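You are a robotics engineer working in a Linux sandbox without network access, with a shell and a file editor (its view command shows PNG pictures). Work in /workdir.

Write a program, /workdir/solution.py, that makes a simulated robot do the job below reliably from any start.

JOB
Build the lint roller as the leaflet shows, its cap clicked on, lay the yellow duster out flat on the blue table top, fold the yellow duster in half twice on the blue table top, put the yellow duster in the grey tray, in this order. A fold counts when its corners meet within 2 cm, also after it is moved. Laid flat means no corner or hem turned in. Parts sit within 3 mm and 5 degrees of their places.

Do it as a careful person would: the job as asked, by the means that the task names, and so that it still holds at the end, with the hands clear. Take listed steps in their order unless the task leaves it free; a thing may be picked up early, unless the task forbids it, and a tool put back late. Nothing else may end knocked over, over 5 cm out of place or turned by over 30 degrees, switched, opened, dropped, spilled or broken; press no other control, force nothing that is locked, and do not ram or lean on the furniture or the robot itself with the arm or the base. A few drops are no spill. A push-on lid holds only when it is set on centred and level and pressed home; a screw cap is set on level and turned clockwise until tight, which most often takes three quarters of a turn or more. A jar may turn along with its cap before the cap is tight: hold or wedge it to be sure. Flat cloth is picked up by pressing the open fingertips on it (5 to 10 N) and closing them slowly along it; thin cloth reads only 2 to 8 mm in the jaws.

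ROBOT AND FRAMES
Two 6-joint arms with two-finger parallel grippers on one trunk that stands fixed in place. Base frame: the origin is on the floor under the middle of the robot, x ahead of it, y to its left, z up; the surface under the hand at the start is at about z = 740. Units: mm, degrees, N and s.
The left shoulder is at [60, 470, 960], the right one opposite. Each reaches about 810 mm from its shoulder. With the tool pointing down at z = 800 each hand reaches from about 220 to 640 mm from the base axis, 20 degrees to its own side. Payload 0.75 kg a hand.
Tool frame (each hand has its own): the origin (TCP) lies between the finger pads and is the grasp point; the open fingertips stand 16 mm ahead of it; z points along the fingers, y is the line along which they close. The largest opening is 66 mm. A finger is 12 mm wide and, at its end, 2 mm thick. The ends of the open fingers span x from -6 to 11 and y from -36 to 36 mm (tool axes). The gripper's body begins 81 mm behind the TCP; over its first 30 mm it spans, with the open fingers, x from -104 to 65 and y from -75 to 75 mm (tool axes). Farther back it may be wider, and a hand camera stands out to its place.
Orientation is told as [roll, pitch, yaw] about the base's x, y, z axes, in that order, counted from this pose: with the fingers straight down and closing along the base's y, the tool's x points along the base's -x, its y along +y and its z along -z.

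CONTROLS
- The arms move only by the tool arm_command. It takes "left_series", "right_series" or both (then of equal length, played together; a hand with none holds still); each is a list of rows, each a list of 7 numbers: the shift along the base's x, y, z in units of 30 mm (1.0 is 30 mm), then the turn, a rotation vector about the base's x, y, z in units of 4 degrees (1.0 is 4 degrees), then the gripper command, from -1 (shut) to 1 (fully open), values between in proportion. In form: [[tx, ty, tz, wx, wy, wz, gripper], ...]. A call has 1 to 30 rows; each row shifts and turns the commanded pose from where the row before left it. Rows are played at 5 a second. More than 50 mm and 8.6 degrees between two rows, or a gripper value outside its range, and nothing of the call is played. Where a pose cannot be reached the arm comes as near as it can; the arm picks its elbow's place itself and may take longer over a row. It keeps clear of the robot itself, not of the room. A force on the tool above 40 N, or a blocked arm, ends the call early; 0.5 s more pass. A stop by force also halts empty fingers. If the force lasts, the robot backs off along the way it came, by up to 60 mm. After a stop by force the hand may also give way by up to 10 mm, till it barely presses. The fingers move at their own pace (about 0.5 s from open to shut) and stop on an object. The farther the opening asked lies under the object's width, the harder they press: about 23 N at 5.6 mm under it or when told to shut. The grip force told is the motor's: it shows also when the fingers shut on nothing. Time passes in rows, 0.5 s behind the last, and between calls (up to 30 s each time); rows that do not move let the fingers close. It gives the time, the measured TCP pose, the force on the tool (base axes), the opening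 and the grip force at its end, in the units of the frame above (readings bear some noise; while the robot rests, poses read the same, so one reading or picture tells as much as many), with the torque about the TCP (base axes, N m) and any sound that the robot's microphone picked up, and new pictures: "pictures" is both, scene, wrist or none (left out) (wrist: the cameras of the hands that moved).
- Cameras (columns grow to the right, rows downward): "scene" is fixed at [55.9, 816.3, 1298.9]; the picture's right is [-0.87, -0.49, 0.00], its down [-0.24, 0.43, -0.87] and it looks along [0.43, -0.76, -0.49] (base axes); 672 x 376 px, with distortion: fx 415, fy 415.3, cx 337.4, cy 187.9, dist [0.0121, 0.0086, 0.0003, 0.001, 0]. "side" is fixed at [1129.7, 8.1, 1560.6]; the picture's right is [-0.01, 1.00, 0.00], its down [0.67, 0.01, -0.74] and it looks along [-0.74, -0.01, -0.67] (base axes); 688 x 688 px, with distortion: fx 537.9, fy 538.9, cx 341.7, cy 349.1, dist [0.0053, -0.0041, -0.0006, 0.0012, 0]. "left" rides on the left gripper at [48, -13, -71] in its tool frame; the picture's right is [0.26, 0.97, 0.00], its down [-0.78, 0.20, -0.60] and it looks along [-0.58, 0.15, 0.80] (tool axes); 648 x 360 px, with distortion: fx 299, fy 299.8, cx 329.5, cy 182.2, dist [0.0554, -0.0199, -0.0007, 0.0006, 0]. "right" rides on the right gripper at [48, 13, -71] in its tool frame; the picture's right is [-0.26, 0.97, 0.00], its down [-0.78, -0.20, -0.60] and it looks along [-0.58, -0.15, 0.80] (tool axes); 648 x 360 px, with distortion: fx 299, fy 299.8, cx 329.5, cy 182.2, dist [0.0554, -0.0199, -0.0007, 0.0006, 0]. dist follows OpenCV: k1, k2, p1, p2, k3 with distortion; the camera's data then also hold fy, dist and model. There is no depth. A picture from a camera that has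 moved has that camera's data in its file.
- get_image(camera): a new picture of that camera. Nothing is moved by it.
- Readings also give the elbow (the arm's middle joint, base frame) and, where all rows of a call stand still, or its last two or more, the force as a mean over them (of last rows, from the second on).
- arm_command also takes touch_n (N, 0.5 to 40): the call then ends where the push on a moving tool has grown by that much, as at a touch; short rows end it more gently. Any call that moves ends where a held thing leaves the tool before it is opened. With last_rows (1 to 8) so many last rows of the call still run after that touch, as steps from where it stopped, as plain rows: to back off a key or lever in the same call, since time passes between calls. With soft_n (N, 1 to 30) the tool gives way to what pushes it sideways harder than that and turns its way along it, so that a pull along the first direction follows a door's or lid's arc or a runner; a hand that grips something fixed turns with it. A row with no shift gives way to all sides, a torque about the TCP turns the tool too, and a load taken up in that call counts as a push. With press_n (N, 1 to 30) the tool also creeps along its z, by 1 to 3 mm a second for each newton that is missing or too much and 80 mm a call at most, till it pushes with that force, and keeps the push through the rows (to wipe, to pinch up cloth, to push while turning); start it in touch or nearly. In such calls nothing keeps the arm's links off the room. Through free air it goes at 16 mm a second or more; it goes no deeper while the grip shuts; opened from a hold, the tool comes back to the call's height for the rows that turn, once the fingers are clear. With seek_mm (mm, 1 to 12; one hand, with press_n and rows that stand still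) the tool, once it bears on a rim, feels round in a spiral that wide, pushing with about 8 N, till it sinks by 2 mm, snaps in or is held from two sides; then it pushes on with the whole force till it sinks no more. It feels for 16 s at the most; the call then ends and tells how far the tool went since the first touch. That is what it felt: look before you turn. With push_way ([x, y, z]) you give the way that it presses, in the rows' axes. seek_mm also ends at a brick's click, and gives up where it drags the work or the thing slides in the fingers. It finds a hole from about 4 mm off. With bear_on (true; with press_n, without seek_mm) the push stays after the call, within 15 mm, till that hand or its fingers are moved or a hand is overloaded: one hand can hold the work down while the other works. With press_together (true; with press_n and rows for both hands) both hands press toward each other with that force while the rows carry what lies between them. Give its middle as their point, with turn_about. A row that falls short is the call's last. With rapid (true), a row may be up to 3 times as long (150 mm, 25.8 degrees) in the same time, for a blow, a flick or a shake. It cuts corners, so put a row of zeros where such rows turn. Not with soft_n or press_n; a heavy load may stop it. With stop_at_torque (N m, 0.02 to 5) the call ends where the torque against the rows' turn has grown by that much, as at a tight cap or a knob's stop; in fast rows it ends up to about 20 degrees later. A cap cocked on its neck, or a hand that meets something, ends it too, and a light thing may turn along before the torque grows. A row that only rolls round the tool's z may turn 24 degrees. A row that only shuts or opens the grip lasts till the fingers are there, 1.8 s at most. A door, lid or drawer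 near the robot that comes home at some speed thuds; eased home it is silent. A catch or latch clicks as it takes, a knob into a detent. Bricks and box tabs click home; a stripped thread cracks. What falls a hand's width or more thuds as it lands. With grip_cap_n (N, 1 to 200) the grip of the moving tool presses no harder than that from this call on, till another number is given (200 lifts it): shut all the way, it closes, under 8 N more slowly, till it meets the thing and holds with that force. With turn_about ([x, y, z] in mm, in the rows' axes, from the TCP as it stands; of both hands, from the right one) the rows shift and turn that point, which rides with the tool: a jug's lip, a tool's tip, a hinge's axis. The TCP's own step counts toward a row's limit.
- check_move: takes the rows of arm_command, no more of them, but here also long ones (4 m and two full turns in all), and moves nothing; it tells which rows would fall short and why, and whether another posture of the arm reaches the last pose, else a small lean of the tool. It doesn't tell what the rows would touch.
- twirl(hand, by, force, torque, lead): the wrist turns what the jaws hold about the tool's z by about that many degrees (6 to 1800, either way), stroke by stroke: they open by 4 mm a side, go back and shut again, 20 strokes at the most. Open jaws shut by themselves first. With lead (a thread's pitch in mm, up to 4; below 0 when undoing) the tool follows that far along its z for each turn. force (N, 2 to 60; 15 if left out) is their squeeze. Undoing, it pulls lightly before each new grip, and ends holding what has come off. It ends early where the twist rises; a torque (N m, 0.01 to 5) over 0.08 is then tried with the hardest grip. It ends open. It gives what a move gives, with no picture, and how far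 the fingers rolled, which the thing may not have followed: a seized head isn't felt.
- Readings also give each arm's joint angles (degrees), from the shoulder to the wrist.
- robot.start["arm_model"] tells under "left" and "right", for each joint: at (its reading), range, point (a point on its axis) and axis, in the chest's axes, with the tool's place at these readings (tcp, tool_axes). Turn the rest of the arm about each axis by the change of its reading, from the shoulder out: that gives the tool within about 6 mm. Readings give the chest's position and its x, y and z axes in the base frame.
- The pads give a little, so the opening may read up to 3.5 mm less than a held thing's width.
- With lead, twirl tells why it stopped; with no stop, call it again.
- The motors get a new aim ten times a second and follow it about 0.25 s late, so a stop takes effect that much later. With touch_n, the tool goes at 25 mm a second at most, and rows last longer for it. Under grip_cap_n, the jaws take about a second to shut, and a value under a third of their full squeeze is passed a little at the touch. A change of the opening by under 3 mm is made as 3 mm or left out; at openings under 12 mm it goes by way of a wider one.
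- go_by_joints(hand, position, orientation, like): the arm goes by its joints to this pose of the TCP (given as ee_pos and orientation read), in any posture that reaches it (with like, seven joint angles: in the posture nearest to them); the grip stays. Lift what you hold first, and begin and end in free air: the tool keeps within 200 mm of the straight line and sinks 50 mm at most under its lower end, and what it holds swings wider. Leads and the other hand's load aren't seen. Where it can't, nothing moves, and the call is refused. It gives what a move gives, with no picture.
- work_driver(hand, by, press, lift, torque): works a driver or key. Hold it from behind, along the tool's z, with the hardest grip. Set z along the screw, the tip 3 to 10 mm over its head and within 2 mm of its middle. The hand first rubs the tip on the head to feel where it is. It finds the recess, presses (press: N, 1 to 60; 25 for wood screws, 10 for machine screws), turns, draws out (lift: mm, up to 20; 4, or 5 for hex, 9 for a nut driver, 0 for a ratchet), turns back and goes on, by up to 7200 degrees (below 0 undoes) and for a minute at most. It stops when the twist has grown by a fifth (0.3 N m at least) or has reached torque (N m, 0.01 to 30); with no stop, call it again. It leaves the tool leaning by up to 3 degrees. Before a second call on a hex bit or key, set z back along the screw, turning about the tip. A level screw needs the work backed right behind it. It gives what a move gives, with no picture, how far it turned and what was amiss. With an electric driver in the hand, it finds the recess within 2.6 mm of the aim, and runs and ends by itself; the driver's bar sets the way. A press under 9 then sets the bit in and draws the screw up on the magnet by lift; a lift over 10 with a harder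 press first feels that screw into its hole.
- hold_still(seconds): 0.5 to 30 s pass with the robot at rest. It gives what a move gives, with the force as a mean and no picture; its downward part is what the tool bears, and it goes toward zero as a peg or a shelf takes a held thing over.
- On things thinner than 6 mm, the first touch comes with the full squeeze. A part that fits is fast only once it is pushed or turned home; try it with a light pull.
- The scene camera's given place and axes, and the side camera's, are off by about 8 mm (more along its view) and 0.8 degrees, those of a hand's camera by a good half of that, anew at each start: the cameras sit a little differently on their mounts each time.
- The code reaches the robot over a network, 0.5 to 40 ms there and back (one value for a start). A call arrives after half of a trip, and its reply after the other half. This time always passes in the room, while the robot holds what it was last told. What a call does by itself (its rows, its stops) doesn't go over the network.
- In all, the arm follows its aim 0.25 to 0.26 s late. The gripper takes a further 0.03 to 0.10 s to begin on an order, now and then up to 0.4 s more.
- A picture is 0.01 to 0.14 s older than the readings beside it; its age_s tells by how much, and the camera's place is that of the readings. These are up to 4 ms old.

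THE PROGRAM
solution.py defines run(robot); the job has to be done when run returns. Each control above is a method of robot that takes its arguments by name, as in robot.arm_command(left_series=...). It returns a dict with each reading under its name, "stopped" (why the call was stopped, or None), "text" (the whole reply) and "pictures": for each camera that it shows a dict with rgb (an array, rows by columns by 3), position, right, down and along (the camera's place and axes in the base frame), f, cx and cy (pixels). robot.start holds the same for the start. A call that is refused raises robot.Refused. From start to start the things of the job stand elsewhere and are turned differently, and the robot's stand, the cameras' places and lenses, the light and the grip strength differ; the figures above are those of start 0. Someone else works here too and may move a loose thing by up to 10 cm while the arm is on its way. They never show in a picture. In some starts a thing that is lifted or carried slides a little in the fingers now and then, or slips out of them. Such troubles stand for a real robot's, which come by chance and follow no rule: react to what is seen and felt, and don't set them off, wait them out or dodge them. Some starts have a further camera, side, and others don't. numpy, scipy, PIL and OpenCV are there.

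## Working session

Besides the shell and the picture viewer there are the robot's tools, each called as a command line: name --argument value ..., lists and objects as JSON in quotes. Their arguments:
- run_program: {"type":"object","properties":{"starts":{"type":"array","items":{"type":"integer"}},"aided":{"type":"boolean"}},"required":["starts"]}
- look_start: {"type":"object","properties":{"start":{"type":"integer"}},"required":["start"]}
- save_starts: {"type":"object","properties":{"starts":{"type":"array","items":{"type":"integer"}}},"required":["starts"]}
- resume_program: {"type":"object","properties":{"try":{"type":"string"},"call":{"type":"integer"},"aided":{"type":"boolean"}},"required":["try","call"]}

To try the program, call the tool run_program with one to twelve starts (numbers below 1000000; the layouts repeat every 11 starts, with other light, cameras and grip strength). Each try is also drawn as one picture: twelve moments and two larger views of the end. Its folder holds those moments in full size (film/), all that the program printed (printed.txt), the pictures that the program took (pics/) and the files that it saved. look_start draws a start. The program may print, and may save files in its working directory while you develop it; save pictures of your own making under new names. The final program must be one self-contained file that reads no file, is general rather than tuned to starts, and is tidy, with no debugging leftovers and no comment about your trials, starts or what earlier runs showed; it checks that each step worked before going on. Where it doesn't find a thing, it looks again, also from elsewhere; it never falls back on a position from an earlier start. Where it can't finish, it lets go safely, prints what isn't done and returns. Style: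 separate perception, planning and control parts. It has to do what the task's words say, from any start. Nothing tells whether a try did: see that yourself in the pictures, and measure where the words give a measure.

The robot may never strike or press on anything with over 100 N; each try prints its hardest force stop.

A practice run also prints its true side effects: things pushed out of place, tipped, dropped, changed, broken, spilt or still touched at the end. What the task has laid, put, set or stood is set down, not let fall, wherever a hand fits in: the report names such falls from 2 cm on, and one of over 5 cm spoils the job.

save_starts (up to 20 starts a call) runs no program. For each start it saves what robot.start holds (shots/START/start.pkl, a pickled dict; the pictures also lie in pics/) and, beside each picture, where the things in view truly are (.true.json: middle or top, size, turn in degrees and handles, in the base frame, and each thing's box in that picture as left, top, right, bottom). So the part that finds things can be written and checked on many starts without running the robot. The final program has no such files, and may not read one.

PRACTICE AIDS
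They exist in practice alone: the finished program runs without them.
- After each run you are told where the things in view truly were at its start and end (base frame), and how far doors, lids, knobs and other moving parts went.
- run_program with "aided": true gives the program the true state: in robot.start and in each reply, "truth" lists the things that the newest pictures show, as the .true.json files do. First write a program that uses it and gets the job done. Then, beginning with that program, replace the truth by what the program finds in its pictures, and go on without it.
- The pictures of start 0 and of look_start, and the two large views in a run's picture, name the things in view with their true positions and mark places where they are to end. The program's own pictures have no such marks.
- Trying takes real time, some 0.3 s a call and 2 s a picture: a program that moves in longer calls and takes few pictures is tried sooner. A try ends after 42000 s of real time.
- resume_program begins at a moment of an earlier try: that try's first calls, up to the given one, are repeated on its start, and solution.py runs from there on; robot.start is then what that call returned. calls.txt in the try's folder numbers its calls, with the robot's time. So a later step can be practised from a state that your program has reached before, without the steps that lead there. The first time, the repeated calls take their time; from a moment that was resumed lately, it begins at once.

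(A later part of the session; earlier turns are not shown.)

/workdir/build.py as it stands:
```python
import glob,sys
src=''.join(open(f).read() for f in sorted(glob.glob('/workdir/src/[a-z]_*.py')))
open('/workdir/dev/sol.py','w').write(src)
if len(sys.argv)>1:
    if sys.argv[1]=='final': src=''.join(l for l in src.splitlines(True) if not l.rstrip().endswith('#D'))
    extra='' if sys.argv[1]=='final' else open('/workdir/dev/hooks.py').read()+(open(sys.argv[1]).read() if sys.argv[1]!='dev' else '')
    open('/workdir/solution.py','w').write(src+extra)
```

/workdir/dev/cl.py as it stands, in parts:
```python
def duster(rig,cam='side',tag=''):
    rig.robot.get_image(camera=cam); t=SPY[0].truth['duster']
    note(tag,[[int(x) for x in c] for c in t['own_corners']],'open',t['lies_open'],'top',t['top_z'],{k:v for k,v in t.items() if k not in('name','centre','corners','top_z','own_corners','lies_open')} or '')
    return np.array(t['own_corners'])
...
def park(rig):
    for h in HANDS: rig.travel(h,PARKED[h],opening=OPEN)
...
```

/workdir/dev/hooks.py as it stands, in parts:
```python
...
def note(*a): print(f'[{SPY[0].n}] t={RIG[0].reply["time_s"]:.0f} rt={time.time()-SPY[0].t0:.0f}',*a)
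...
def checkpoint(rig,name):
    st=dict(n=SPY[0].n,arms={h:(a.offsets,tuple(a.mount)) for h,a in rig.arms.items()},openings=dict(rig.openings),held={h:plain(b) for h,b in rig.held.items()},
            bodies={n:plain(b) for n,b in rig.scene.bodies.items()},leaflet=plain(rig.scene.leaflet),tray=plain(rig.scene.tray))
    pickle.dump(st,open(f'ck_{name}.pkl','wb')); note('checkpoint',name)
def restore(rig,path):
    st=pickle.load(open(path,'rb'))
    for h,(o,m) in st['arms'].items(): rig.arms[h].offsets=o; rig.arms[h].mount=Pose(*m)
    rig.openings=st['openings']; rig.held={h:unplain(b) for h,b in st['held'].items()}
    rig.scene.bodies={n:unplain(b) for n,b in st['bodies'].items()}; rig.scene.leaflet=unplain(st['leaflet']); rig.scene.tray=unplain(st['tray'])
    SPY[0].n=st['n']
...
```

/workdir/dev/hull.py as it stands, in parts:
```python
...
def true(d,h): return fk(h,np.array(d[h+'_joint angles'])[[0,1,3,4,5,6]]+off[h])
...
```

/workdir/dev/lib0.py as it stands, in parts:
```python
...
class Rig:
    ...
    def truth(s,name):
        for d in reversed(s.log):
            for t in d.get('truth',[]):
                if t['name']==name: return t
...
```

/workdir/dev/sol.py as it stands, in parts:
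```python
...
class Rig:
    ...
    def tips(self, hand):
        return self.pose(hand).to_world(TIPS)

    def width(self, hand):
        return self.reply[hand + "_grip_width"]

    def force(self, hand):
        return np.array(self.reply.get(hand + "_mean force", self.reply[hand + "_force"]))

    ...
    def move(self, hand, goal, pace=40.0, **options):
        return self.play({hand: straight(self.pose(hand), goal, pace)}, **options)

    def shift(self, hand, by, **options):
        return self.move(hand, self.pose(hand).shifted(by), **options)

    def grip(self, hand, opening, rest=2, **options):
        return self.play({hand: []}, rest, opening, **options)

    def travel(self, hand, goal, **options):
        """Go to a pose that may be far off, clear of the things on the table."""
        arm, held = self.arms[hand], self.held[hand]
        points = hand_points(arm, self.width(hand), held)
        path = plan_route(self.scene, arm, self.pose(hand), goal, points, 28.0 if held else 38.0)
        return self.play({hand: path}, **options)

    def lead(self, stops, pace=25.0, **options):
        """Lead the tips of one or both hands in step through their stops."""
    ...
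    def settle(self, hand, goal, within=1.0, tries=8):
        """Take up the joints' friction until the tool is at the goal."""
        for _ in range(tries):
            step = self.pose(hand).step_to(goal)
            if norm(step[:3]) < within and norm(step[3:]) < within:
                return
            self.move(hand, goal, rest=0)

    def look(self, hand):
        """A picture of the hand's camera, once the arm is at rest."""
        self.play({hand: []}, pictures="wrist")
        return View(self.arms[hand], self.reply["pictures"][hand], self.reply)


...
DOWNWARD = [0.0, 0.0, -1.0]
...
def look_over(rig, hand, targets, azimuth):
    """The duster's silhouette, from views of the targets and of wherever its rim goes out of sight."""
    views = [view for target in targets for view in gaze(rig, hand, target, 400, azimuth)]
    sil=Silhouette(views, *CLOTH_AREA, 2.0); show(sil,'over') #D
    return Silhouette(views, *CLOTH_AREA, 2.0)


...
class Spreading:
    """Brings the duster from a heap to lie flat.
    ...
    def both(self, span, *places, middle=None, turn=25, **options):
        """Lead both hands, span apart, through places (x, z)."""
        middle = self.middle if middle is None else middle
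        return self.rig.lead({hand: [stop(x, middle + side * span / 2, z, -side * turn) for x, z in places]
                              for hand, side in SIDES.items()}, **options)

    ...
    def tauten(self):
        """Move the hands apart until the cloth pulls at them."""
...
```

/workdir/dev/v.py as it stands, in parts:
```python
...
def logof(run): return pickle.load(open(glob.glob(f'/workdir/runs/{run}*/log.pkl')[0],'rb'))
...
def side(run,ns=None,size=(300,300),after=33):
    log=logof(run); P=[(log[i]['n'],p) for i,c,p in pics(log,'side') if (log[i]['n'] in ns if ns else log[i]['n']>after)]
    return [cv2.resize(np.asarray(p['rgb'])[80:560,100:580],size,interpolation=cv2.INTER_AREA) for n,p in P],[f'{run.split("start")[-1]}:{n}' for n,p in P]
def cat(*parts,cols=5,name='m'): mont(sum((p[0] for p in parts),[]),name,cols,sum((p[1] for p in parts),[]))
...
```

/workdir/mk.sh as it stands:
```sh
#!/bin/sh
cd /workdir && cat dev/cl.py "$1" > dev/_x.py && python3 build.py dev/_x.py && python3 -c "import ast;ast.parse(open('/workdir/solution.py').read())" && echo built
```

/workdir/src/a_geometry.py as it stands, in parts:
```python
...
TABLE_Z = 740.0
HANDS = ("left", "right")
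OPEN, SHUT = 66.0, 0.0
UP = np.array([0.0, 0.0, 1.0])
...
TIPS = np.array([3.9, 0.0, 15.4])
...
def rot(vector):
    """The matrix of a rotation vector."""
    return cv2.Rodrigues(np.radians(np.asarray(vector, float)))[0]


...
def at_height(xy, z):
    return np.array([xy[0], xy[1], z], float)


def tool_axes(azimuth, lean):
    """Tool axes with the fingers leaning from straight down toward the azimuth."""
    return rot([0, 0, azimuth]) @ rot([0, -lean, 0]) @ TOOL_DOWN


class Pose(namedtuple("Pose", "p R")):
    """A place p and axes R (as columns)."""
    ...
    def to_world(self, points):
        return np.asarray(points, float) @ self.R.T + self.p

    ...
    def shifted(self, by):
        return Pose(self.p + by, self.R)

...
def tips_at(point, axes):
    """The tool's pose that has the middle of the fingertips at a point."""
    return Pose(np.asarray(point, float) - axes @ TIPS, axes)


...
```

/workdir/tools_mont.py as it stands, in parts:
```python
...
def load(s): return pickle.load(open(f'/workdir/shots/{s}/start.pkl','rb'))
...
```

```bash
cd /workdir && cat src/b_vision.py src/c_scene.py
```

```text
# ======================================================================================
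# Perception: pictures, outlines and calibration
# ======================================================================================

def soft(value, low, high):
    """A ramp from 0 at low to 1 at high."""
    return np.clip((value - low) / (high - low), 0, 1).astype(np.float32)


def crispness(image):
    """How strong the edges come out in a picture for its sharpness and brightness; 1 is usual."""
    grey, near = image.mean(2), np.ones((7, 7), np.uint8)
    slope = np.hypot(*np.gradient(grey))
    contrast = cv2.morphologyEx(grey, cv2.MORPH_GRADIENT, near)
    on_edges = (contrast > 35) & (slope >= 0.9 * cv2.dilate(slope, near))
    if on_edges.sum() < 50:
        return 1.0
    return float(np.clip(np.median(slope[on_edges] / contrast[on_edges]) * np.median(grey[grey > 75]) / 58, 0.55, 1.0))


class View:
    """A picture of a hand's camera, with the arm's readings at that moment."""

    def __init__(self, arm, picture, reply):
        self.arm = arm
        self.q, self.told = arm.reading(reply)
        self.opening = reply[arm.hand + "_grip_width"]
        self.play = np.zeros(6)
        self.rgb = np.asarray(picture["rgb"])
        self.smooth = cv2.GaussianBlur(self.rgb.astype(np.float32), (0, 0), 0.6)
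        self.matrix = np.array([[picture["f"], 0, picture["cx"]],
                                [0, picture.get("fy", picture["f"]), picture["cy"]], [0, 0, 1.0]])
        self.distortion = np.array(picture.get("dist", np.zeros(5)), float)
        self.crispness = crispness(self.smooth)
        self.refresh()

    def refresh(self):
        """Take the arm's newest calibration over."""
        self.tool = self.arm.corrected(self.q, self.told, self.play)
        self.camera = self.tool @ self.arm.mount
        self.free = np.zeros(self.rgb.shape[:2], bool)
        self.free[4:-3, 3:-3] = True
        self.mask_fingers(self.tool, self.opening)

    def mask(self, blocks):
        """Leave out the pixels that convex blocks cover."""
        mask = np.zeros(self.free.shape, np.uint8)
        for block in blocks:
            ahead = block[self.camera.to_local(block)[:, 2] > 5]
            if len(ahead) >= 3:
                corners = np.clip(self.project(ahead), -4e3, 4e3)
                cv2.fillConvexPoly(mask, cv2.convexHull(corners.astype(np.int32)), 1)
        self.free &= cv2.dilate(mask, np.ones((7, 7), np.uint8)) == 0

    def mask_fingers(self, tool, opening):
        self.mask([tool.to_world(block) for block in finger_blocks(opening)])

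    def project(self, points, camera=None):
        local = (camera or self.camera).to_local(points)
        depth = np.maximum(local[..., 2], 1e-2)
        x, y = local[..., 0] / depth, local[..., 1] / depth
        k1, k2, p1, p2, k3 = self.distortion
        r2 = np.minimum(x * x + y * y, 1.8)
        gain = 1 + r2 * (k1 + r2 * (k2 + r2 * k3))
        xy = np.clip(x * y, -1, 1)
        u = x * gain + 2 * p1 * xy + p2 * (r2 + 2 * np.minimum(x * x, 2))
        v = y * gain + 2 * p2 * xy + p1 * (r2 + 2 * np.minimum(y * y, 2))
        return np.stack([u, v], -1) * np.diag(self.matrix)[:2] + self.matrix[:2, 2]

    def rays(self, pixels):
        flat = cv2.undistortPoints(np.asarray(pixels, float).reshape(-1, 1, 2), self.matrix, self.distortion)
        return unit(np.column_stack([flat.reshape(-1, 2), np.ones(len(flat))]) @ self.camera.R.T)

    def on_level(self, pixels, z):
        """Where the pixels' rays meet the level z."""
        rays = self.rays(pixels)
        return self.camera.p + rays * ((z - self.camera.p[2]) / np.minimum(rays[:, 2], -0.05))[:, None]

    def sample(self, image, pixels):
        """The image's values at the pixels (rows by columns by 2), zero outside."""
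        pixels = np.clip(pixels, -50, 2000).astype(np.float32)
        return cv2.remap(image, pixels[..., 0], pixels[..., 1], cv2.INTER_LINEAR)

    def shows(self, pixels):
        column, row = np.clip(np.round(pixels), 0, np.array(self.free.shape[::-1]) - 1).astype(int).T
        return self.free[row, column].T

    @property
    def colours(self):
        """How well each pixel fits each of the colours of the job, from 0 to 1."""
        if not hasattr(self, "_colours"):
            red, green, blue = np.moveaxis(np.log(self.smooth + 8), 2, 0)
            light, cool = (red + green + blue) / 3, blue - red
            table = self.free & (cool > 0.15) & (blue > green + 0.05) & (light > 3.9)
            if table.sum() > 2000:
                light, cool = light - np.median(light[table]), cool - np.median(cool[table])
            else:
                light, cool = light - 4.85, cool - 0.4
            plain = soft(np.abs(red - green), 0.3, 0.2) * soft(np.abs(blue - green), 0.4, 0.25)
            self._colours = {
                "table": soft(cool, -0.28, -0.16) * soft(blue - green, 0.0, 0.06) * soft(light, -0.95, -0.7),
                "dark": soft(light, -0.24, -0.48),
                "grey": plain * soft(cool, -0.08, -0.2) * soft(light, -0.5, -0.25),
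                "white": plain * soft(cool, -0.15, -0.28) * soft(light, -0.05, 0.2),
                "teal": soft(green - red, 0.35, 0.55) * soft(blue - green, 0.2, 0.08),
                "orange": soft(red - green, 0.22, 0.34) * soft(green - blue, 0.2, 0.35) * soft(light, -1.1, -0.7),
                "yellow": soft(red + green - 2 * blue, 0.35, 0.85) * soft(light, -2.0, -1.6),
                "lit": soft(light, -0.75, -0.55),
            }
        return self._colours

    def edges(self, pixels, normals, reach, plain):
        """The best edge along each normal: its pixel, and its strength from 0 to 1.

        Where plain is set, the surface behind the normal is even, so the first edge from there counts most.
        """
        steps = np.arange(-reach - 1, reach + 1.01, 0.5)
        line = pixels[:, None] + steps[None, :, None] * normals[:, None]
        along = (normals[:, ::-1] * [-1, 1])[:, None]
        profile = sum(self.sample(self.smooth, line + k * along) for k in (-1, 0, 1)) / 3
        slope = norm(profile[:, 2:] - profile[:, :-2])
        before, here, after = slope[:, :-2], slope[:, 1:-1], slope[:, 2:]
        merit = np.sqrt(here) * (here >= before) * (here >= after) * np.exp(-0.78 * (steps[2:-2] / reach) ** 2)
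        passed = np.maximum.accumulate(np.pad(slope, ((0, 0), (4, 0)))[:, :merit.shape[1]], 1)
        best = np.arange(len(pixels)), (merit / (1 + plain[:, None] * (passed / 15) ** 2)).argmax(1)
        a, b, c = before[best], here[best], after[best]
        offset = steps[2:-2][best[1]] + 0.5 * np.clip(0.5 * (a - c) / np.minimum(a - 2 * b + c, -1e-6), -1, 1)
        return pixels + offset[:, None] * normals, soft(b / self.crispness, 4, 16) * (merit[best] > 0)


# Model points (in the frame of their owner) and the edges that were found for them.
Match = namedtuple("Match", "points pixels normals weights")


def match_edges(view, pose, points, tangents, reach, camera=None):
    pixels = view.project(pose.to_world(points), camera)
    normals = unit(view.project(pose.to_world(points + 0.1 * tangents), camera) - pixels)[:, ::-1] * [1, -1]
    if not len(points):
        return Match(points, pixels, normals, np.zeros(0))
    found, weights = view.edges(pixels, normals, reach, (np.abs(tangents[:, 2]) > 0.99) & (norm(points[:, :2]) > 12))
    return Match(points, found, normals, weights)


def misfit(view, pose, match, camera=None):
    """How far the model's points lie from their edges, in pixels."""
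    return np.sum((view.project(pose.to_world(match.points), camera) - match.pixels) * match.normals, 1)


def calibrate_mount(view):
    """Find where the camera sits on the hand from the straight edges of the open fingers."""
    points, tangents = [], []
    for side in (-1, 1):
        def corner(x, y, z):
            return np.array([x, side * (view.opening / 2 + y), z])
        for a, b, share in ((corner(-0.9, 0, 15.4), corner(8.7, 0, 15.4), np.linspace(0.15, 0.85, 10)),
                            (corner(-0.9, 0, 15.4), corner(-17.2, 4.4, -30), np.linspace(0.03, 0.8, 25)),
                            (corner(8.7, 2.2, 15.4), corner(18.0, 21.4, -30), np.linspace(0.03, 0.8, 25))):
            points.append(a + share[:, None] * (b - a))
            tangents.append(np.tile(unit(b - a), (len(share), 1)))
    points, tangents = np.vstack(points), np.vstack(tangents)
    tool, nominal = Pose(np.zeros(3), np.eye(3)), Arm(view.arm.hand).mount
    value = view.smooth.max(2)
    dark = cv2.morphologyEx((value < 0.42 * np.median(value[:100])).astype(np.uint8), cv2.MORPH_OPEN, np.ones((3, 3)))
    distance = np.minimum(sum(cv2.distanceTransform(m, cv2.DIST_L2, 3) for m in (dark, 1 - dark)), 10)
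    shifts = np.mgrid[-14:15:1.5, -12:13:1.5, -14:15:2.0].reshape(3, -1).T
    pixels = view.project(points[None] - shifts[:, None], nominal)
    start = nominal.shifted(shifts[view.sample(10 - distance, pixels).mean(1).argmax()])
    step, spread = nominal.step_to(start), np.array([4, 4, 4, 0.3, 0.3, 0.3])
    for reach in (8, 5, 3, 2):
        match = match_edges(view, tool, points, tangents, reach, nominal.nudged(step))
        step = least_squares(lambda s: np.r_[match.weights * misfit(view, tool, match, nominal.nudged(s)),
                                             0.3 * s / spread], step, loss="cauchy", f_scale=reach / 3).x
    fits = np.abs(misfit(view, tool, match, nominal.nudged(step))) < 0.7
    if np.mean(fits * match.weights) < 0.6:
        return False
    view.arm.mount = nominal.nudged(step)
    view.refresh()
    return True


def hidden_by(body, eye, points):
    """Which of the points the body hides from the eye."""
    origin = body.pose.to_local(eye)
    ray = body.pose.to_local(points) - origin
    ray[:, 2] += 1e-9
    a, b = np.sum(ray[:, :2] ** 2, 1) + 1e-12, ray[:, :2] @ origin[:2]
    hidden = np.zeros(len(points), bool)
    for radius, bottom, top, sides in SHAPES[body.name].prisms:
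        square = b * b - a * (origin[:2] @ origin[:2] - (radius - (0.9 if sides else 0.3)) ** 2)
        root = np.sqrt(np.maximum(square, 0))
        ends = (np.array([[bottom + 0.2], [top - 0.2]]) - origin[2]) / ray[:, 2]
        enter = np.maximum.reduce([(-b - root) / a, ends.min(0), np.zeros_like(a)])
        leave = np.minimum.reduce([(-b + root) / a, ends.max(0), np.ones_like(a)])
        hidden |= (square > 0) & (leave > enter)
    return hidden


def outline(view, body, others=(), flats=False):
    """The visible points of a body's outline and their tangents, in the body's frame.

    With flats, a ten-sided prism is known to have flats that face the body's y axis.
    """
    shape, eye = SHAPES[body.name], body.pose.to_local(view.camera.p)
    points, tangents = [], []
    rims = [(r, h, sides) for r, *ends, sides in shape.prisms for h in ends if r > 6 or h == ends[0]]
    for radius, height, sides in rims + [(r, h, 0) for r, h in shape.circles]:
        count = int(np.clip(600 * radius / norm(eye - height * UP), 12, 90))
        angle = (np.arange(count) + 0.5) * 360 / count
        facing = (angle // 36 + 0.5) * 36 if sides and flats else angle
        if sides and flats:
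            radius = 0.97 * radius / np.cos(np.radians(angle - facing))
        points.append(np.column_stack([*(radius * toward(angle)), np.full(count, height)]))
        tangents.append(np.column_stack([*toward(facing + 90), np.zeros(count)]))
    for radius, bottom, top, sides in shape.prisms:
        if top - bottom > 8 and norm(eye[:2]) > 1.2 * radius:
            heights = np.linspace(bottom + 2, top - 2, int((top - bottom) / 3))
            for side in (-1, 1):
                angle = heading(eye) + side * np.degrees(np.arccos(radius / norm(eye[:2])))
                place = 1.02 * radius * toward(round(angle / 36) * 36) if sides and flats else radius * toward(angle)
                points.append(np.array([at_height(place, h) for h in heights]))
                tangents.append(np.tile(-side * UP, (len(heights), 1)))
    points, tangents = np.vstack(points), np.vstack(tangents)
    world = body.pose.to_world(points)
    seen = view.shows(view.project(world))
    for other in (body, *others):
        seen &= ~hidden_by(other, view.camera.p, world)
    return points[seen], tangents[seen]


def swollen(points, by):
    """A body's points, moved away from its axis."""
    return points + by * unit(points * [1, 1, 0])


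def match_body(view, body, reach, others=(), flats=False, swell=0.0):
    points, tangents = outline(view, body, others, flats)
    return match_edges(view, body.pose, swollen(points, swell), tangents, reach)._replace(points=points)


# A fitted body, the share of its outline that was found, and the edges that were matched.
Fit = namedtuple("Fit", "body quality match")


def fit_body(view, body, spread, reach=6, others=(), flats=False, pivot=0.0, start=np.zeros(6), swell=0.01):
    """Fit a body's pose to the edges in a view.

    spread tells how far it may be off (shifts and turns in its own axes, about the point at the
    height pivot on its axis) and swell how far its radius may be; start is a first guess of the step.
    """
    lift = Pose(pivot * UP, np.eye(3))
    centre, spread, step = body.pose @ lift, np.r_[spread, swell], np.r_[start, 0.0]

    def moved(step):
        return centre.nudged(step[:6]) @ lift.inverse()

    def errors(step):
        return misfit(view, moved(step), match._replace(points=swollen(match.points, step[6])))

    for width in np.maximum(reach * np.array([1, 0.7, 0.45, 0, 0]), 2.0):
        match = match_body(view, Body(body.name, moved(step)), width, others, flats, step[6])
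        if len(match.points) < 12:
            return Fit(body, 0.0, match)
        for _ in range(3):
            error = errors(step)
            slope = np.column_stack([(errors(step + 0.01 * e) - error) / 0.01 for e in np.eye(7)])
            weight = match.weights / (1 + (3.5 * error / width) ** 2) / (0.6 * width) ** 2
            step = step - np.linalg.solve(slope.T @ (weight[:, None] * slope) + np.diag(spread ** -2.0),
                                          slope.T @ (weight * error) + step / spread ** 2)
    slack = 0.6 + 150 / norm(moved(step).to_world(match.points) - view.camera.p).mean()
    found = match.weights * (np.abs(errors(step)) < min(slack, 1.6))
    LAST[:]=step #D
    return Fit(Body(body.name, moved(step)), float(found.mean()), match)
LAST=np.zeros(7) #D


# What shows around a standing thing's axis at the height of its plainest face:
# rings (inner radius, outer radius) with the colour that is there, or with "-" isn't.
LOOKS = {
    "stand": (101.2, [(11, 25, "teal"), (32, 37, "-teal")]),
    "ring": (12, [(8, 14, "dark"), (21, 27, "-dark"), (21, 27, "table")]),
    "drum": (88, [(0, 3.5, "dark"), (8, 15, "grey"), (8, 15, "-dark")]),
    "roll": (100, [(0, 17, "dark"), (20.8, 22.6, "white")]),
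    "cap": (6, [(0, 19, "teal"), (27, 32, "-teal"), (27, 32, "table")]),
    "cover": (125, [(0, 24, "orange"), (30, 34, "-orange")]),
}


def level_grid(low, high, z, pitch):
    """Points on a level, pitch apart: rows along x, columns along y."""
    xs, ys = (np.arange(a, b, pitch) for a, b in zip(low, high))
    return np.stack([*np.meshgrid(xs, ys, indexing="ij"), np.full((len(xs), len(ys)), z)], -1)


def find_standing(view, name, low, high, spread):
    """The fits of the best places, within a rectangle, at which the thing may stand."""
    height, rings = LOOKS[name]
    grid = level_grid(np.subtract(low, 40), np.add(high, 40), TABLE_Z + height, 1.5)
    pixels = view.project(grid)
    seen = view.sample(view.free.astype(np.float32), pixels)
    radius = 1.5 * norm(np.moveaxis(np.mgrid[-25:26, -25:26], 0, -1))
    score = np.ones(seen.shape, np.float32)
    for inner, outer, colour in rings:
        kernel = ((radius >= inner) & (radius <= outer)).astype(np.float32)
        kernel /= kernel.sum()
        value = view.sample(view.colours[colour.lstrip("-")], pixels)
        value = 1 - value if colour[0] == "-" else value
        cover = cv2.filter2D(seen, -1, kernel, borderType=cv2.BORDER_CONSTANT)
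        share = cv2.filter2D(value * seen, -1, kernel, borderType=cv2.BORDER_CONSTANT) / np.maximum(cover, 0.75)
        # At the table's edge, only half of what is round a thing is table.
        score *= soft(share, 0.0, 0.45) if colour == "table" else share
    if name == "cover":
        light = view.sample(np.log(view.smooth[..., 1] + 8), pixels)
        top, rim = (((radius > a) & (radius < b)).astype(np.float32) for a, b in ((21, 26), (29, 34)))
        score *= soft(cv2.filter2D(light, -1, top / top.sum() - rim / rim.sum()), -0.3, 0.3)
    fits = []
    for _ in range(3):
        row, column = np.unravel_index(score.argmax(), score.shape)
        if score[row, column] < 0.2:
            break
        fit = fit_body(view, Body(name, upright(grid[row, column])), spread, pivot=height)
        if len(fit.match.points) >= 25:
            fits.append(fit._replace(quality=fit.quality * min(1.0, 0.4 + score[row, column])))
        cv2.circle(score, (int(column), int(row)), 14, 0, -1)
    return sorted(fits, key=lambda fit: -fit.quality)


def face_centre(body):
    return body.pose.to_world(LOOKS[body.name][0] * UP)


def agreeing(sightings, within):
    """Of (view, fit) pairs, the best group that tells one place, one fit a view."""
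    best, best_weight = [], 0.0
    for _, seed in sightings:
        group = {}
        for view, fit in sorted(sightings, key=lambda pair: pair[1].quality):
            if norm(face_centre(fit.body) - face_centre(seed.body)) < within:
                group[view] = fit
        weight = sum(fit.quality ** 3 for fit in group.values())
        if weight > best_weight:
            best, best_weight = list(group.items()), weight
    return best


def calibrate_joints(arms, sightings):
    """Solve for the joints' offsets and the places of the things that the views show.

    sightings maps a thing's name to its (view, fit) pairs. Returns the things as bodies.
    """
    views = list({view: None for pairs in sightings.values() for view, _ in pairs})
    places = {name: np.median([face_centre(fit.body)[:2] for _, fit in pairs], 0) for name, pairs in sightings.items()}
    matches = {(view, name): fit.match for name, pairs in sightings.items() for view, fit in pairs}
    index, count = {}, 0
    for key, size in [(arm, 6) for arm in arms] + [(view, 6) for view in views] + [(name, 2) for name in places]:
        index[key], count = np.arange(count, count + size), count + size
    priors = {arm: np.array([0.6, 0.6, 0.6, 2, 2, 3]) for arm in arms}
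    priors.update({view: np.array([0.1, 0.1, 0.1, 0.15, 0.15, 0.2]) for view in views})
    for tolerance in (40, 15, 6, 3, 1.5, 1, 0.7, 0.7):
        bodies = {name: Body(name, upright(xy)) for name, xy in places.items()}
        normal, gradient = 1e-6 * np.eye(count), np.zeros(count)
        for key, spread in priors.items():
            normal[index[key], index[key]] += spread ** -2.0
            gradient[index[key]] += (key.play if key in views else key.offsets) / spread ** 2
        for view in views:
            varied = [view.arm.corrected(view.q, view.told, view.play + 0.01 * e) @ view.arm.mount for e in np.eye(6)]
            for name, body in bodies.items():
                if (view, name) not in matches:
                    continue
                if tolerance <= 1:
                    matches[view, name] = match_body(view, body, 2.5, [b for b in bodies.values() if b is not body])
                match = matches[view, name]
                error = misfit(view, body.pose, match)
                by_joint = [misfit(view, body.pose, match, camera) for camera in varied]
                by_place = [misfit(view, body.pose.shifted(0.01 * e), match) for e in np.eye(3)[:2]]
                slope = (np.column_stack(2 * by_joint + by_place) - error[:, None]) / 0.01
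                weight = match.weights / (1 + (error / tolerance) ** 2) / (1 + 0.3 * tolerance) ** 2
                rows = np.r_[index[view.arm], index[view], index[name]]
                normal[np.ix_(rows, rows)] += slope.T @ (weight[:, None] * slope)
                gradient[rows] += slope.T @ (weight * error)
        step = -np.linalg.solve(normal, gradient)
        for arm in arms:
            arm.offsets = arm.offsets + step[index[arm]]
        for view in views:
            view.play = view.play + step[index[view]]
            view.refresh()
        places = {name: xy + step[index[name]] for name, xy in places.items()}
    return {name: Body(name, upright(xy)) for name, xy in places.items()}


# ======================================================================================
# Perception: the things on the table
# ======================================================================================

PARTS_AREA = (180, -250), (700, 560)
LEAFLET_SIZE = (195, 420, 265)
LEAFLET_LEAN = 36
TRAY_SIZE, TRAY_RIM, TRAY_FLOOR = 250, 770.0, 744.0


def find_parts(views, name, low, high, spread=(4, 4, 3, 1.5, 1.5, 1)):
    """The (view, fit) pairs that agree on where a standing thing is."""
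    sightings = [(view, fit) for view in views for fit in find_standing(view, name, low, high, spread)
                 if fit.quality > 0.45]
    group = agreeing(sightings, 4.5 * spread[0])
    return group if any(fit.quality > 0.6 for _, fit in group) else []


def others_than(bodies, *names):
    return [body for name, body in bodies.items() if name not in names]


def sight(bodies, view, name):
    """A standing part as the view shows it at or near its known place, or None."""
    known = bodies[name]
    near = find_standing(view, name, known.pose.p[:2] - 60, known.pose.p[:2] + 60, (3, 3, 2, 1, 1, 1))
    guesses = [Body(name, known.pose.shifted([x, y, 0])) for x, y in product((0, -5, 5), repeat=2)]
    fits = [fit_body(view, body, (2, 2, 2, 0.7, 0.7, 1), 8, others_than(bodies, name))
            for body in guesses + [fit.body for fit in near if fit.quality > 0.4]]
    best = max(fits, key=lambda fit: fit.quality * (len(fit.match.points) >= 25))
    note('sight',name,round(best.quality,2),len(best.match.points),best.body.pose.p-known.pose.p) #D
    if best.quality < 0.55 or len(best.match.points) < 25:
        return None
    return Body(name, Pose(best.body.pose.p, np.eye(3)))


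def still_there(bodies, view, name):
    fit = fit_body(view, bodies[name], (2, 2, 1.5, 0.5, 0.5, 1), 4, others_than(bodies, name))
    return fit.quality > 0.6 and len(fit.match.points) >= 25


def fit_held(view, body, spread, others=(), search=True):
    """Fit a part in the fingers, which close along its y axis; it may have slid or turned between them."""
    def fit(x=0, z=0, turn=0, wider=0.0):
        return fit_body(view, body, spread + wider * np.array([1, 0, 1, 0, 2, 0]), 6 if search else 4, others,
                        flats=True, pivot=HOLDS[body.name].height, start=[x, 0, z, 0, turn, 0], swell=0.3)

    near = fit()
    if near.quality > 0.66 or not search:
        return near
    far = max((fit(*start, wider=6.0) for start in product((-6, 0, 6), (-12, -6, 0, 6), (-12, 0, 12))),
              key=lambda fit: fit.quality * (len(fit.match.points) > 0.7 * len(near.match.points)))
    return far if far.quality > max(near.quality + 0.12, 0.6) else near


def contrast_map(views, colour, grid):
    """From 1 where the views show the colour at the grid's points to -1 where they show the table."""
    total, count = np.zeros(grid.shape[:2], np.float32), 0.5
    for view in views:
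        pixels = view.project(grid)
        total += view.sample((view.colours[colour] - view.colours["table"]) * view.free, pixels)
        count = count + view.sample(view.free.astype(np.float32), pixels)
    return total / count


def find_patch(views, colour, low, high, z, inside, around, turns):
    """The pose at which a rectangle shows a colour and the rest of a larger one shows the table.

    The rectangles are (lowest x, highest x, half the width in y) in the pose's own frame.
    """
    pitch = 4.0
    grid = level_grid(low, high, z, pitch)
    contrast = contrast_map(views, colour, grid)
    offsets = np.moveaxis(np.mgrid[-62:63, -62:63], 0, -1) * pitch
    best = 0.45, None
    for turn in turns:
        x, y = offsets @ toward(turn), np.abs(offsets @ toward(turn + 90))
        core, whole = ((x > a) & (x < b) & (y < c) for a, b, c in (inside, around))
        kernel = core / core.sum() - (whole & ~core) / (whole & ~core).sum()
        score = cv2.filter2D(contrast, -1, kernel.astype(np.float32), borderType=cv2.BORDER_CONSTANT)
        if score.max() > best[0]:
            best = score.max(), Pose(grid.reshape(-1, 3)[score.argmax()], rot([0, 0, turn]))
    return best[1]


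def find_leaflet(views):
    """The middle of the foot of the leaflet's face, with x pointing away from the robot."""
    half = LEAFLET_SIZE[1] / 2
    return find_patch(views, "white", (380, -250), (850, 750), TABLE_Z,
                      (0, 30, half), (-30, 30, half + 20), range(-30, 31, 2))


def find_tray(views):
    """The middle of the tray at the height of its rim."""
    half = TRAY_SIZE / 2
    return find_patch(views, "grey", (150, -750), (750, -50), TRAY_RIM,
                      (-half, half, half), (-half - 25, half + 25, half + 25), range(-44, 45, 2))
```

```bash
cd /workdir && ls runs/ | tail -12 && ls runs/020_start5 && grep -v pull runs/020_start5/out.txt | cut -c1-220 && cd dev && python3 -c "
from v import *
cat(side('020_start5',size=(380,380)),cols=4)"
```

```text
017_start39
018_start0
018_start3
018_start5
018_start8
019_start0
019_start3
019_start5
019_start8
020_start0
020_start3
020_start5
calls.txt
ck_flat1.pkl
ck_survey.pkl
ck_taut0.pkl
ck_taut1.pkl
film
film.png
log.pkl
out.txt
pics
printed.txt
sil_038_over.png
sil_042_near.png
sil_060_over.png
sil_064_near.png
sil_108_over.png
sil_112_near.png
sil_152_over.png
solution.py
[32] t=56 rt=60 checkpoint survey
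[51] t=100 rt=174 pinch right [ 317. -108.  740.] -255 0 [1.8 3.2 4.1] w 2.6
[52] t=100 rt=176 took [[452, 73, 748], [373, -22, 741], [274, -63, 741], [447, -41, 755]] open 0.19 top 797.0 
[54] t=106 rt=209 hang [[343, 136, 826], [365, 47, 908], [310, 157, 1164], [381, 96, 1027]] open 0.09 top 1226.0 
[56] t=113 rt=244 drawn [[271, 104, 741], [364, -71, 741], [297, -285, 751], [373, -105, 749]] open 0.28 top 842.0 
  [72] main/draw_out/take_tip/pinch/grip/play stop: stopped in row 6 (left hand): the held thing left the tool; the commanded pose is now the measured one | sound: None
[74] t=138 rt=389 pinch left [284.  81. 740.] -130 0 [ 1.6 -1.6  2.4] w 2.6
[100] t=162 rt=470 taut 387 [[391, 195, 1097], [429, -4, 855], [385, -248, 1024], [428, -73, 922]] open 0.13 top 1111.0 
[100] t=162 rt=470 checkpoint taut0
[102] t=169 rt=495 toward [[214, 201, 759], [455, 2, 753], [247, -213, 745], [390, -72, 743]] open 0.45 top 773.0 
[121] t=199 rt=626 pinch right [445.  16. 740.] 50 18 [1.5 2.7 5.1] w 1.6
[138] t=215 rt=722 taut 300 [[384, 152, 1088], [400, -171, 1102], [387, -122, 778], [429, 114, 882]] open 0.11 top 1118.0 
[138] t=215 rt=722 checkpoint taut1
[141] t=222 rt=763 away [[510, 152, 752], [521, -170, 742], [188, -88, 741], [381, 107, 741]] open 0.73 top 772.0 
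[146] t=234 rt=779 flat1 [[529, 144, 741], [522, -187, 741], [186, -88, 741], [383, 105, 741]] open 0.75 top 770.0 
[146] t=234 rt=779 checkpoint flat1
```

View /workdir/view/m.png

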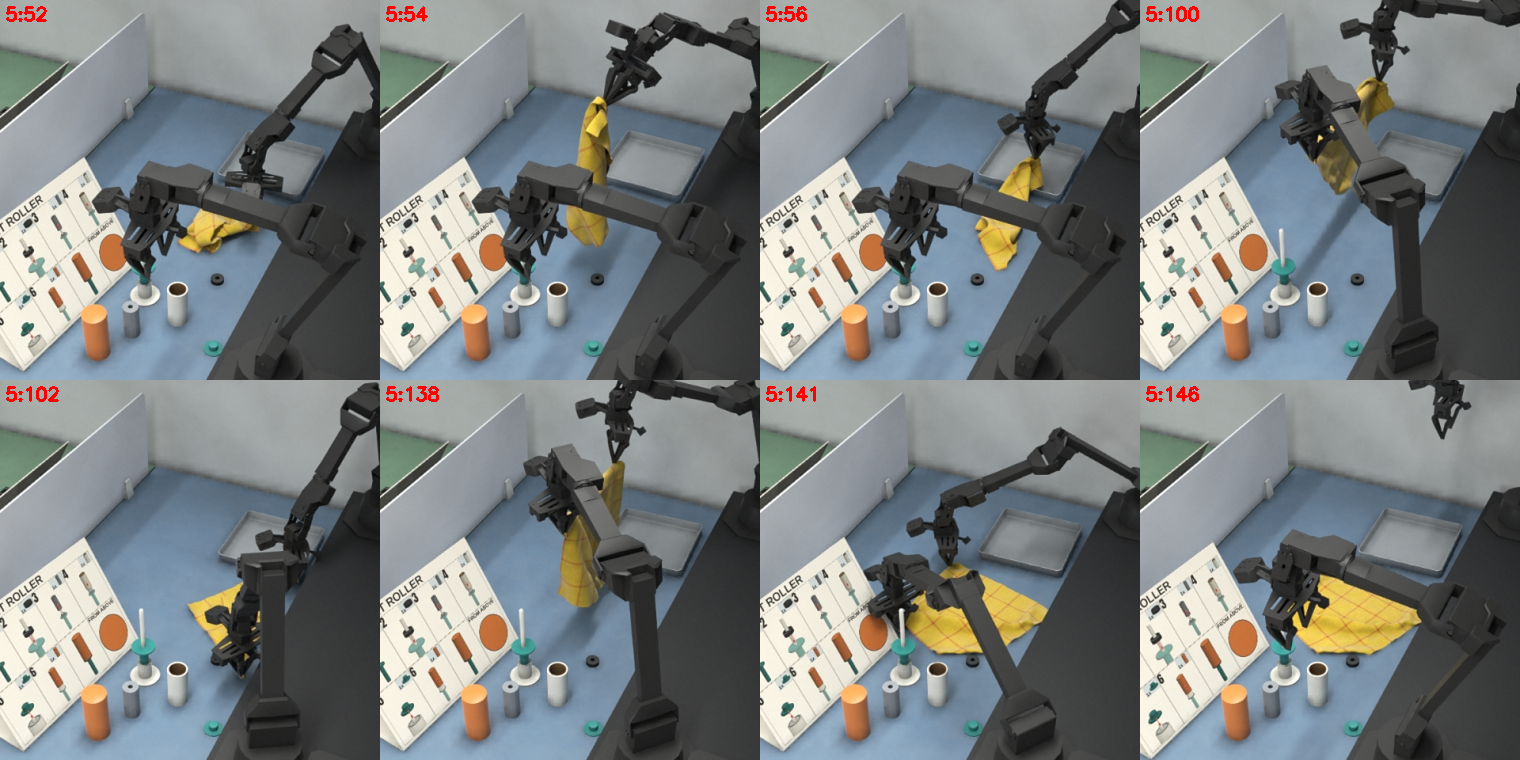

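View /workdir/runs/020_start5/sil_152_over.png

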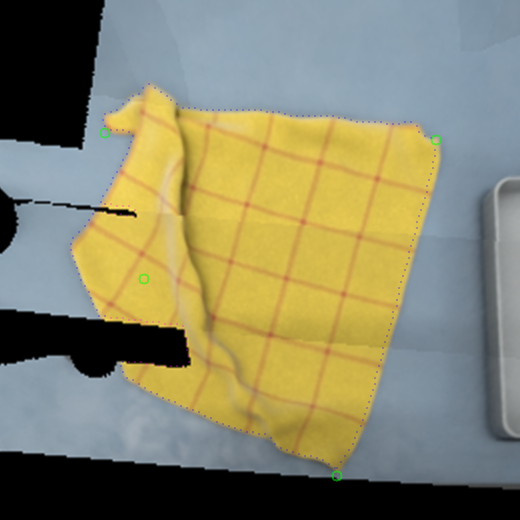

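```bash
cd /workdir && cat dev/t20.py; cd dev; python3 -c "
from v import *
log=logof('020_start5')
for d in log:
    if d['n'] in (118,119,120,121): print(d['n'],{k:v for k,v in d.items() if k not in('pictures','truth','kw','arms') and not k.startswith('left') and not k.startswith('chest')})
print([t for t in log[-1]['truth'] if 'dust' in t['name']])
"; sed -n 115,123p ../runs/020_start5/calls.txt | cut -c1-250
```

```text
from v import *; import sol,sys
def pose(d,h):
    a=sol.Arm(h); a.offsets=d['arms'][h][0]; return a.corrected(*a.reading(d))
for r in sum((sorted(glob.glob(f'/workdir/runs/{x}_*')) for x in sys.argv[1:]),[]):
    log=pickle.load(open(r+'/log.pkl','rb'))
    for i,d in enumerate(log):
        kw=d['kw']
        for h in ('left','right'):
            s=kw.get(h+'_series')
            if s and kw.get('press_n') and s[-1][6]<-0.9 and s[0][6]>-0.9:
                p0,p1=pose(log[i-1],h),pose(d,h); w=[x for x in log[i+1:i+4] if h+'_grip_width' in x][-1][h+'_grip_width']
                pre=[x for x in log[:i] if h+'_ee_pos' in x and not x['kw'].get('press_n')][-1]
                print(r.split('/')[-1],d['n'],h[0],'w %.1f'%w,'roll pre %.1f press %.1f closed %.1f'%tuple(np.degrees(np.arcsin(p.R[2,1])) for p in (pose(pre,h),p0,p1)),'slide %.1f'%((p1.p-p0.p)@p0.R[:,1]),'z %.1f %.1f'%(p0.to_world(sol.TIPS)[2]-740,p1.to_world(sol.TIPS)[2]-740),'F',log[i-1][h+'_force'][2],d[h+'_force'][2],'dt %.1f'%(d['time_s']-log[i-1]['time_s']))
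118 {'stopped': None, 'time_s': 189.3, 'right_ee_pos': [439.5, 18.9, 756.8], 'right_orientation': [-1.8, -18.1, 51.1], 'right_force': [-4.9, -6.7, 7.2], 'right_ft_torque': [-0.08, 0.15, 0.06], 'right_grip_width': 32.0, 'right_finger_force': 0.1, 'right_joint angles': [53.0, 57.2, 0.0, 57.5, -3.3, 47.3, 4.0], 'right_elbow': [230.9, -243.1, 1071.9], "right joints allow a turn about the tool's z of": [170.0, -180.0], 'call': 'arm_command', 'n': 118, 'tag': 'main/find_hem/take_tip/pinch/play'}
119 {'stopped': None, 'time_s': 196.5, 'right_ee_pos': [440.7, 22.0, 756.7], 'right_orientation': [-1.9, -19.1, 51.2], 'right_force': [0.5, 0.1, 9.2], 'right_mean force': [-2.45, -4.39, 9.26], 'right_ft_torque': [-0.08, 0.1, 0.0], 'right_grip_width': 3.5, 'right_finger_force': 4.9, 'right_joint angles': [53.1, 57.4, 0.0, 57.4, -3.5, 46.3, 4.1], 'right_elbow': [230.8, -241.9, 1071.0], "right joints allow a turn about the tool's z of": [170.0, -180.0], 'call': 'arm_command', 'n': 119, 'tag': 'main/find_hem/take_tip/pinch/grip/play'}
120 {'stopped': None, 'time_s': 198.5, 'right_ee_pos': [435.7, 15.7, 760.3], 'right_orientation': [-2.1, -16.4, 51.1], 'right_force': [0.1, 1.0, -4.1], 'right_ft_torque': [0.02, -0.12, 0.09], 'right_grip_width': 1.6, 'right_finger_force': 32.9, 'right_joint angles': [53.1, 57.0, 0.0, 57.0, -3.4, 49.8, 4.1], 'right_elbow': [230.0, -243.0, 1074.0], "right joints allow a turn about the tool's z of": [170.0, -180.0], 'call': 'arm_command', 'n': 120, 'tag': 'main/find_hem/take_tip/pinch/shift/move/play'}
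121 {'stopped': None, 'time_s': 199.2, 'right_ee_pos': [435.8, 15.9, 760.6], 'right_orientation': [-2.1, -16.4, 51.1], 'right_force': [1.0, 0.8, -3.3], 'right_mean force': [0.75, 1.09, -4.39], 'right_ft_torque': [-0.01, -0.11, 0.06], 'right_grip_width': 1.6, 'right_finger_force': 33.2, 'right_joint angles': [53.1, 57.0, 0.0, 57.0, -3.4, 49.8, 4.1], 'right_elbow': [230.0, -243.0, 1074.0], "right joints allow a turn about the tool's z of": [170.0, -180.0], 'call': 'arm_command', 'n': 121, 'tag': 'main/find_hem/take_tip/pinch/look/play'}
[{'name': 'yellow duster', 'centre': [406.0, 8.0, 745.0], 'corners': [[542.0, 143.0, 745.0], [284.0, 125.0, 741.0], [186.0, -88.0, 741.0], [522.0, -187.0, 741.0]], 'top_z': 770.0, 'own_corners': [[529.0, 144.0, 741.0], [522.0, -187.0, 741.0], [186.0, -88.0, 741.0], [383.0, 105.0, 741.0]], 'lies_open': 0.75}]
115 186.3 s arm_command
116 187.0 s arm_command
117 188.6 s arm_command
118 189.3 s arm_command
119 196.5 s arm_command
120 198.5 s arm_command
121 199.2 s arm_command
122 201.2 s arm_command
123 204.6 s arm_command
```

```bash
cd /workdir && ls shots | head -30 | tr '\n' ' '; python3 - <<'E'
import json,glob,numpy as np
np.set_printoptions(suppress=True,linewidth=200,precision=0)
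for s in range(11):
    T={}
    for f in glob.glob(f'shots/{s}/**/*.true.json',recursive=True):
        j=json.load(open(f)); j=j if isinstance(j,list) else j.get('things',j)
        for t in j: T[t['name']]=t
    if s==0: print(T.keys()); print(T['leaflet']); print(T['grey tray'])
    g=lambda n:np.array(T[n].get('centre',T[n].get('top')))[:2] if n in T else None
    print(s,'handle',g('lint roller handle'),'tray',g('grey tray'),T['grey tray'].get('turn',T['grey tray'].get('yaw')),'leaf',g('leaflet'),T['leaflet'].get('turn',T['leaflet'].get('yaw')),'duster',g('yellow duster'),T['yellow duster']['lies_open'],T['yellow duster']['top_z'])
E
```

```text
0 1 10 11 12 13 14 15 16 17 18 19 2 3 4 5 6 7 8 9 dict_keys(['roller drum', 'bearing ring', 'fresh lint roll', 'roller cover', 'roller end cap', 'yellow duster', 'blue table top', 'tray', 'lint roller handle', 'grey tray', 'leaflet'])
{'name': 'leaflet', 'centre': [701.0, 298.0, 873.0], 'size': [420.0, 193.0, 265.0], 'yaw': -74.0, 'tilt': 0, 'foot_top_z': [740.0, 1005.0], 'box': [152, 199, 468, 366]}
{'name': 'grey tray', 'centre': [390.0, -390.0, 755.0], 'size': [250.0, 250.0, 30.0], 'yaw': -90.0, 'tilt': 0, 'foot_top_z': [740.0, 770.0]}
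0 handle [490. 225.] tray [ 390. -390.] -90.0 leaf [701. 298.] -74.0 duster [444. -84.] 0.18 802.0Traceback (most recent call last):
  File "<stdin>", line 10, in <module>
KeyError: 'leaflet'
```

```bash
cd /workdir && python3 - <<'E'
import json,glob,numpy as np
np.set_printoptions(suppress=True,linewidth=200,precision=0)
for s in range(11):
    T={}
    for f in glob.glob(f'shots/{s}/**/*.true.json',recursive=True)+glob.glob(f'shots/{s+11}/**/*.true.json',recursive=True):
        j=json.load(open(f)); j=j if isinstance(j,list) else j.get('things',j)
        for t in j: T[t['name']]=t
    if s==0: print(T['blue table top'],T['tray'])
    g=lambda n:np.array(T[n].get('centre',T[n].get('top')))[:2] if n in T else None
    y=lambda n:T.get(n,{}).get('yaw')
    print(s,'handle',g('lint roller handle'),'tray',g('grey tray'),y('grey tray'),'leaf',g('leaflet'),y('leaflet'),'duster',g('yellow duster'),T['yellow duster']['lies_open'],T['yellow duster']['top_z'],'table',g('blue table top'),T.get('blue table top',{}).get('size'))
E
```

```text
{'name': 'blue table top', 'top': [560.0, -45.0, 740.0], 'size': [1250.0, 700.0], 'yaw': -90.0} {'name': 'tray', 'top': [390.0, -390.0, 744.0], 'size': [238.0, 238.0], 'yaw': -90.0}
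0 handle [490. 225.] tray [ 390. -390.] -90.0 leaf [701. 298.] -74.0 duster [444. -84.] 0.18 802.0 table [560. -45.] [1250.0, 700.0]
1 handle [540. 275.] tray [ 440. -340.] -90.0 leaf [752. 322.] -79.0 duster [536. -24.] 0.18 806.0 table [610.   5.] [1250.0, 700.0]
2 handle [540. 225.] tray None None leaf None None duster [ 489. -119.] 0.2 803.0 table [610. -45.] [1250.0, 700.0]
3 handle [490. 225.] tray [ 390. -390.] -90.0 leaf None None duster [ 517. -117.] 0.2 804.0 table [560. -45.] [1250.0, 700.0]
4 handle [490. 275.] tray [ 390. -340.] -90.0 leaf [713. 275.] -107.0 duster [494. -39.] 0.18 815.0 table [560.   5.] [1250.0, 700.0]
5 handle [440. 275.] tray [ 340. -340.] -90.0 leaf [637. 366.] -99.0 duster [383. -14.] 0.18 799.0 table [510.   5.] [1250.0, 700.0]
6 handle [440. 225.] tray None None leaf [651. 322.] -74.0 duster [ 422. -101.] 0.18 808.0 table [510. -45.] [1250.0, 700.0]
7 handle [490. 125.] tray [ 390. -490.] -90.0 leaf [684. 126.] -88.0 duster [ 516. -216.] 0.18 796.0 table [ 560. -145.] [1250.0, 700.0]
8 handle [490. 175.] tray None None leaf None None duster [ 448. -138.] 0.18 798.0 table [560. -95.] [1250.0, 700.0]
9 handle [490. 175.] tray [ 390. -440.] -90.0 leaf None None duster [507. -85.] 0.2 804.0 table [560. -95.] [1250.0, 700.0]
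10 handle [490. 225.] tray None None leaf None None duster [462. -98.] 0.19 795.0 table [560. -45.] [1250.0, 700.0]
```

```bash
cd /workdir && cat >> dev/cl.py <<'E'
def RUN(): return int(os.getcwd().split('/')[-1].split('_')[0])
def own(rig):
    rig.robot.get_image(camera='side'); return np.array(SPY[0].truth['duster']['own_corners'])[:,:2]
def xpinch(rig,hand,place,az,lean=0,opening=32,press=7,roll=0,rows=8,lift=40,tag='',pic=True):
    pose=tips_at(at_height(place,TABLE_Z),tool_axes(az,lean)@rot([roll,0,0]))
    rig.travel(hand,pose.shifted(40*UP),opening=opening)
    for rise in (22,12): rig.move(hand,pose.shifted(rise*UP),pace=10,rest=0)
    rig.settle(hand,pose.shifted(9*UP),1.5,3)
    t0=rig.reply['time_s']
    rig.grip(hand,opening,rest=6,press_n=press,push_way=DOWNWARD,grip_cap_n=200)
    p0=rig.pose(hand); f0=rig.force(hand)[2]; t1=rig.reply['time_s']
    rig.grip(hand,(opening,SHUT),rest=rows,press_n=press,push_way=DOWNWARD)
    p1=rig.pose(hand); f1=rig.force(hand)[2]; t2=rig.reply['time_s']; w1=rig.width(hand)
    rig.grip(hand,SHUT,rest=2); w2=rig.width(hand)
    rig.shift(hand,lift*UP,pace=8)
    if pic: rig.look(hand)
    r=lambda p:np.degrees(np.arcsin(p.R[2,1]))
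    note(f'PINCH {tag} {hand} op {opening} press {press} roll {roll}: w {w1} {w2} {rig.width(hand)} roll {r(p0):.1f} {r(p1):.1f} F {f0:.1f} {f1:.1f} dt {t1-t0:.1f} {t2-t1:.1f} at',pose.to_world(TIPS),p0.to_world(TIPS)-pose.to_world(TIPS),'slide %.1f'%((p1.p-p0.p)@p0.R[:,1]))
    return pose
def unpinch(rig,hands,opening=40,press=5,rows=8):
    for h in hands:
        rig.move(h,rig.pose(h).shifted((TABLE_Z+6-rig.tips(h)[2])*UP),pace=8,rest=0)
        rig.grip(h,SHUT,rest=4,press_n=press,push_way=DOWNWARD)
        rig.grip(h,(SHUT,opening),rest=rows,press_n=press,push_way=DOWNWARD)
        rig.shift(h,45*UP,pace=10)
E
cat > dev/x_p1.py <<'E'
def main(rig,spy):
    restore(rig,'/workdir/runs/020_start5/ck_flat1.pkl'); sp=Spreading(rig)
    if RUN()%2:
        for opening,roll,press in [(32,0,7),(20,0,7),(46,0,7),(66,0,7),(32,2,7),(32,-2,7),(46,2,7),(46,-2,7),(66,2,7),(32,4,7),(46,-4,7),(32,2,12),(32,-2,12),(20,2,12),(32,0,4)]:
            xpinch(rig,'right',(400,-70),50,0,opening,press,roll,rows=max(6,opening//5))
            unpinch(rig,['right'],opening+4); rig.look('right'); duster(rig)
        return
    c=own(rig)
    xpinch(rig,'right',c[1]+[-16,34],0,0,46,9)
    rig.travel('left',tips_at(at_height(c[0],860),tool_axes(-30,10)),opening=46)
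    xpinch(rig,'left',(535,112),0,10,46,9,tag='twisted')
    duster(rig,tag='both')
    sp.middle=-30
    rig.lead({h:[Pose(at_height(rig.tips(h),900),rig.pose(h).R)] for h in HANDS})
    sp.both(230,(480,1020),(440,1130),turn=0); span=sp.tauten(); duster(rig,tag=f'taut {span:.0f}')
    x=235
    sp.both(span,(x+330,1120),(x+330,1100),(x+270,1060),(x+170,900),(x+80,805),(x,756),turn=0); duster(rig,tag='laid'); checkpoint(rig,'laid')
    unpinch(rig,HANDS,50)
    park(rig); duster(rig,tag='flat2'); checkpoint(rig,'flat2')
    look_over(rig,'right',[(sp.near+a,sp.middle) for a in (40,170,300)],10)
E
./mk.sh dev/x_p1.py
```

```text
built
```

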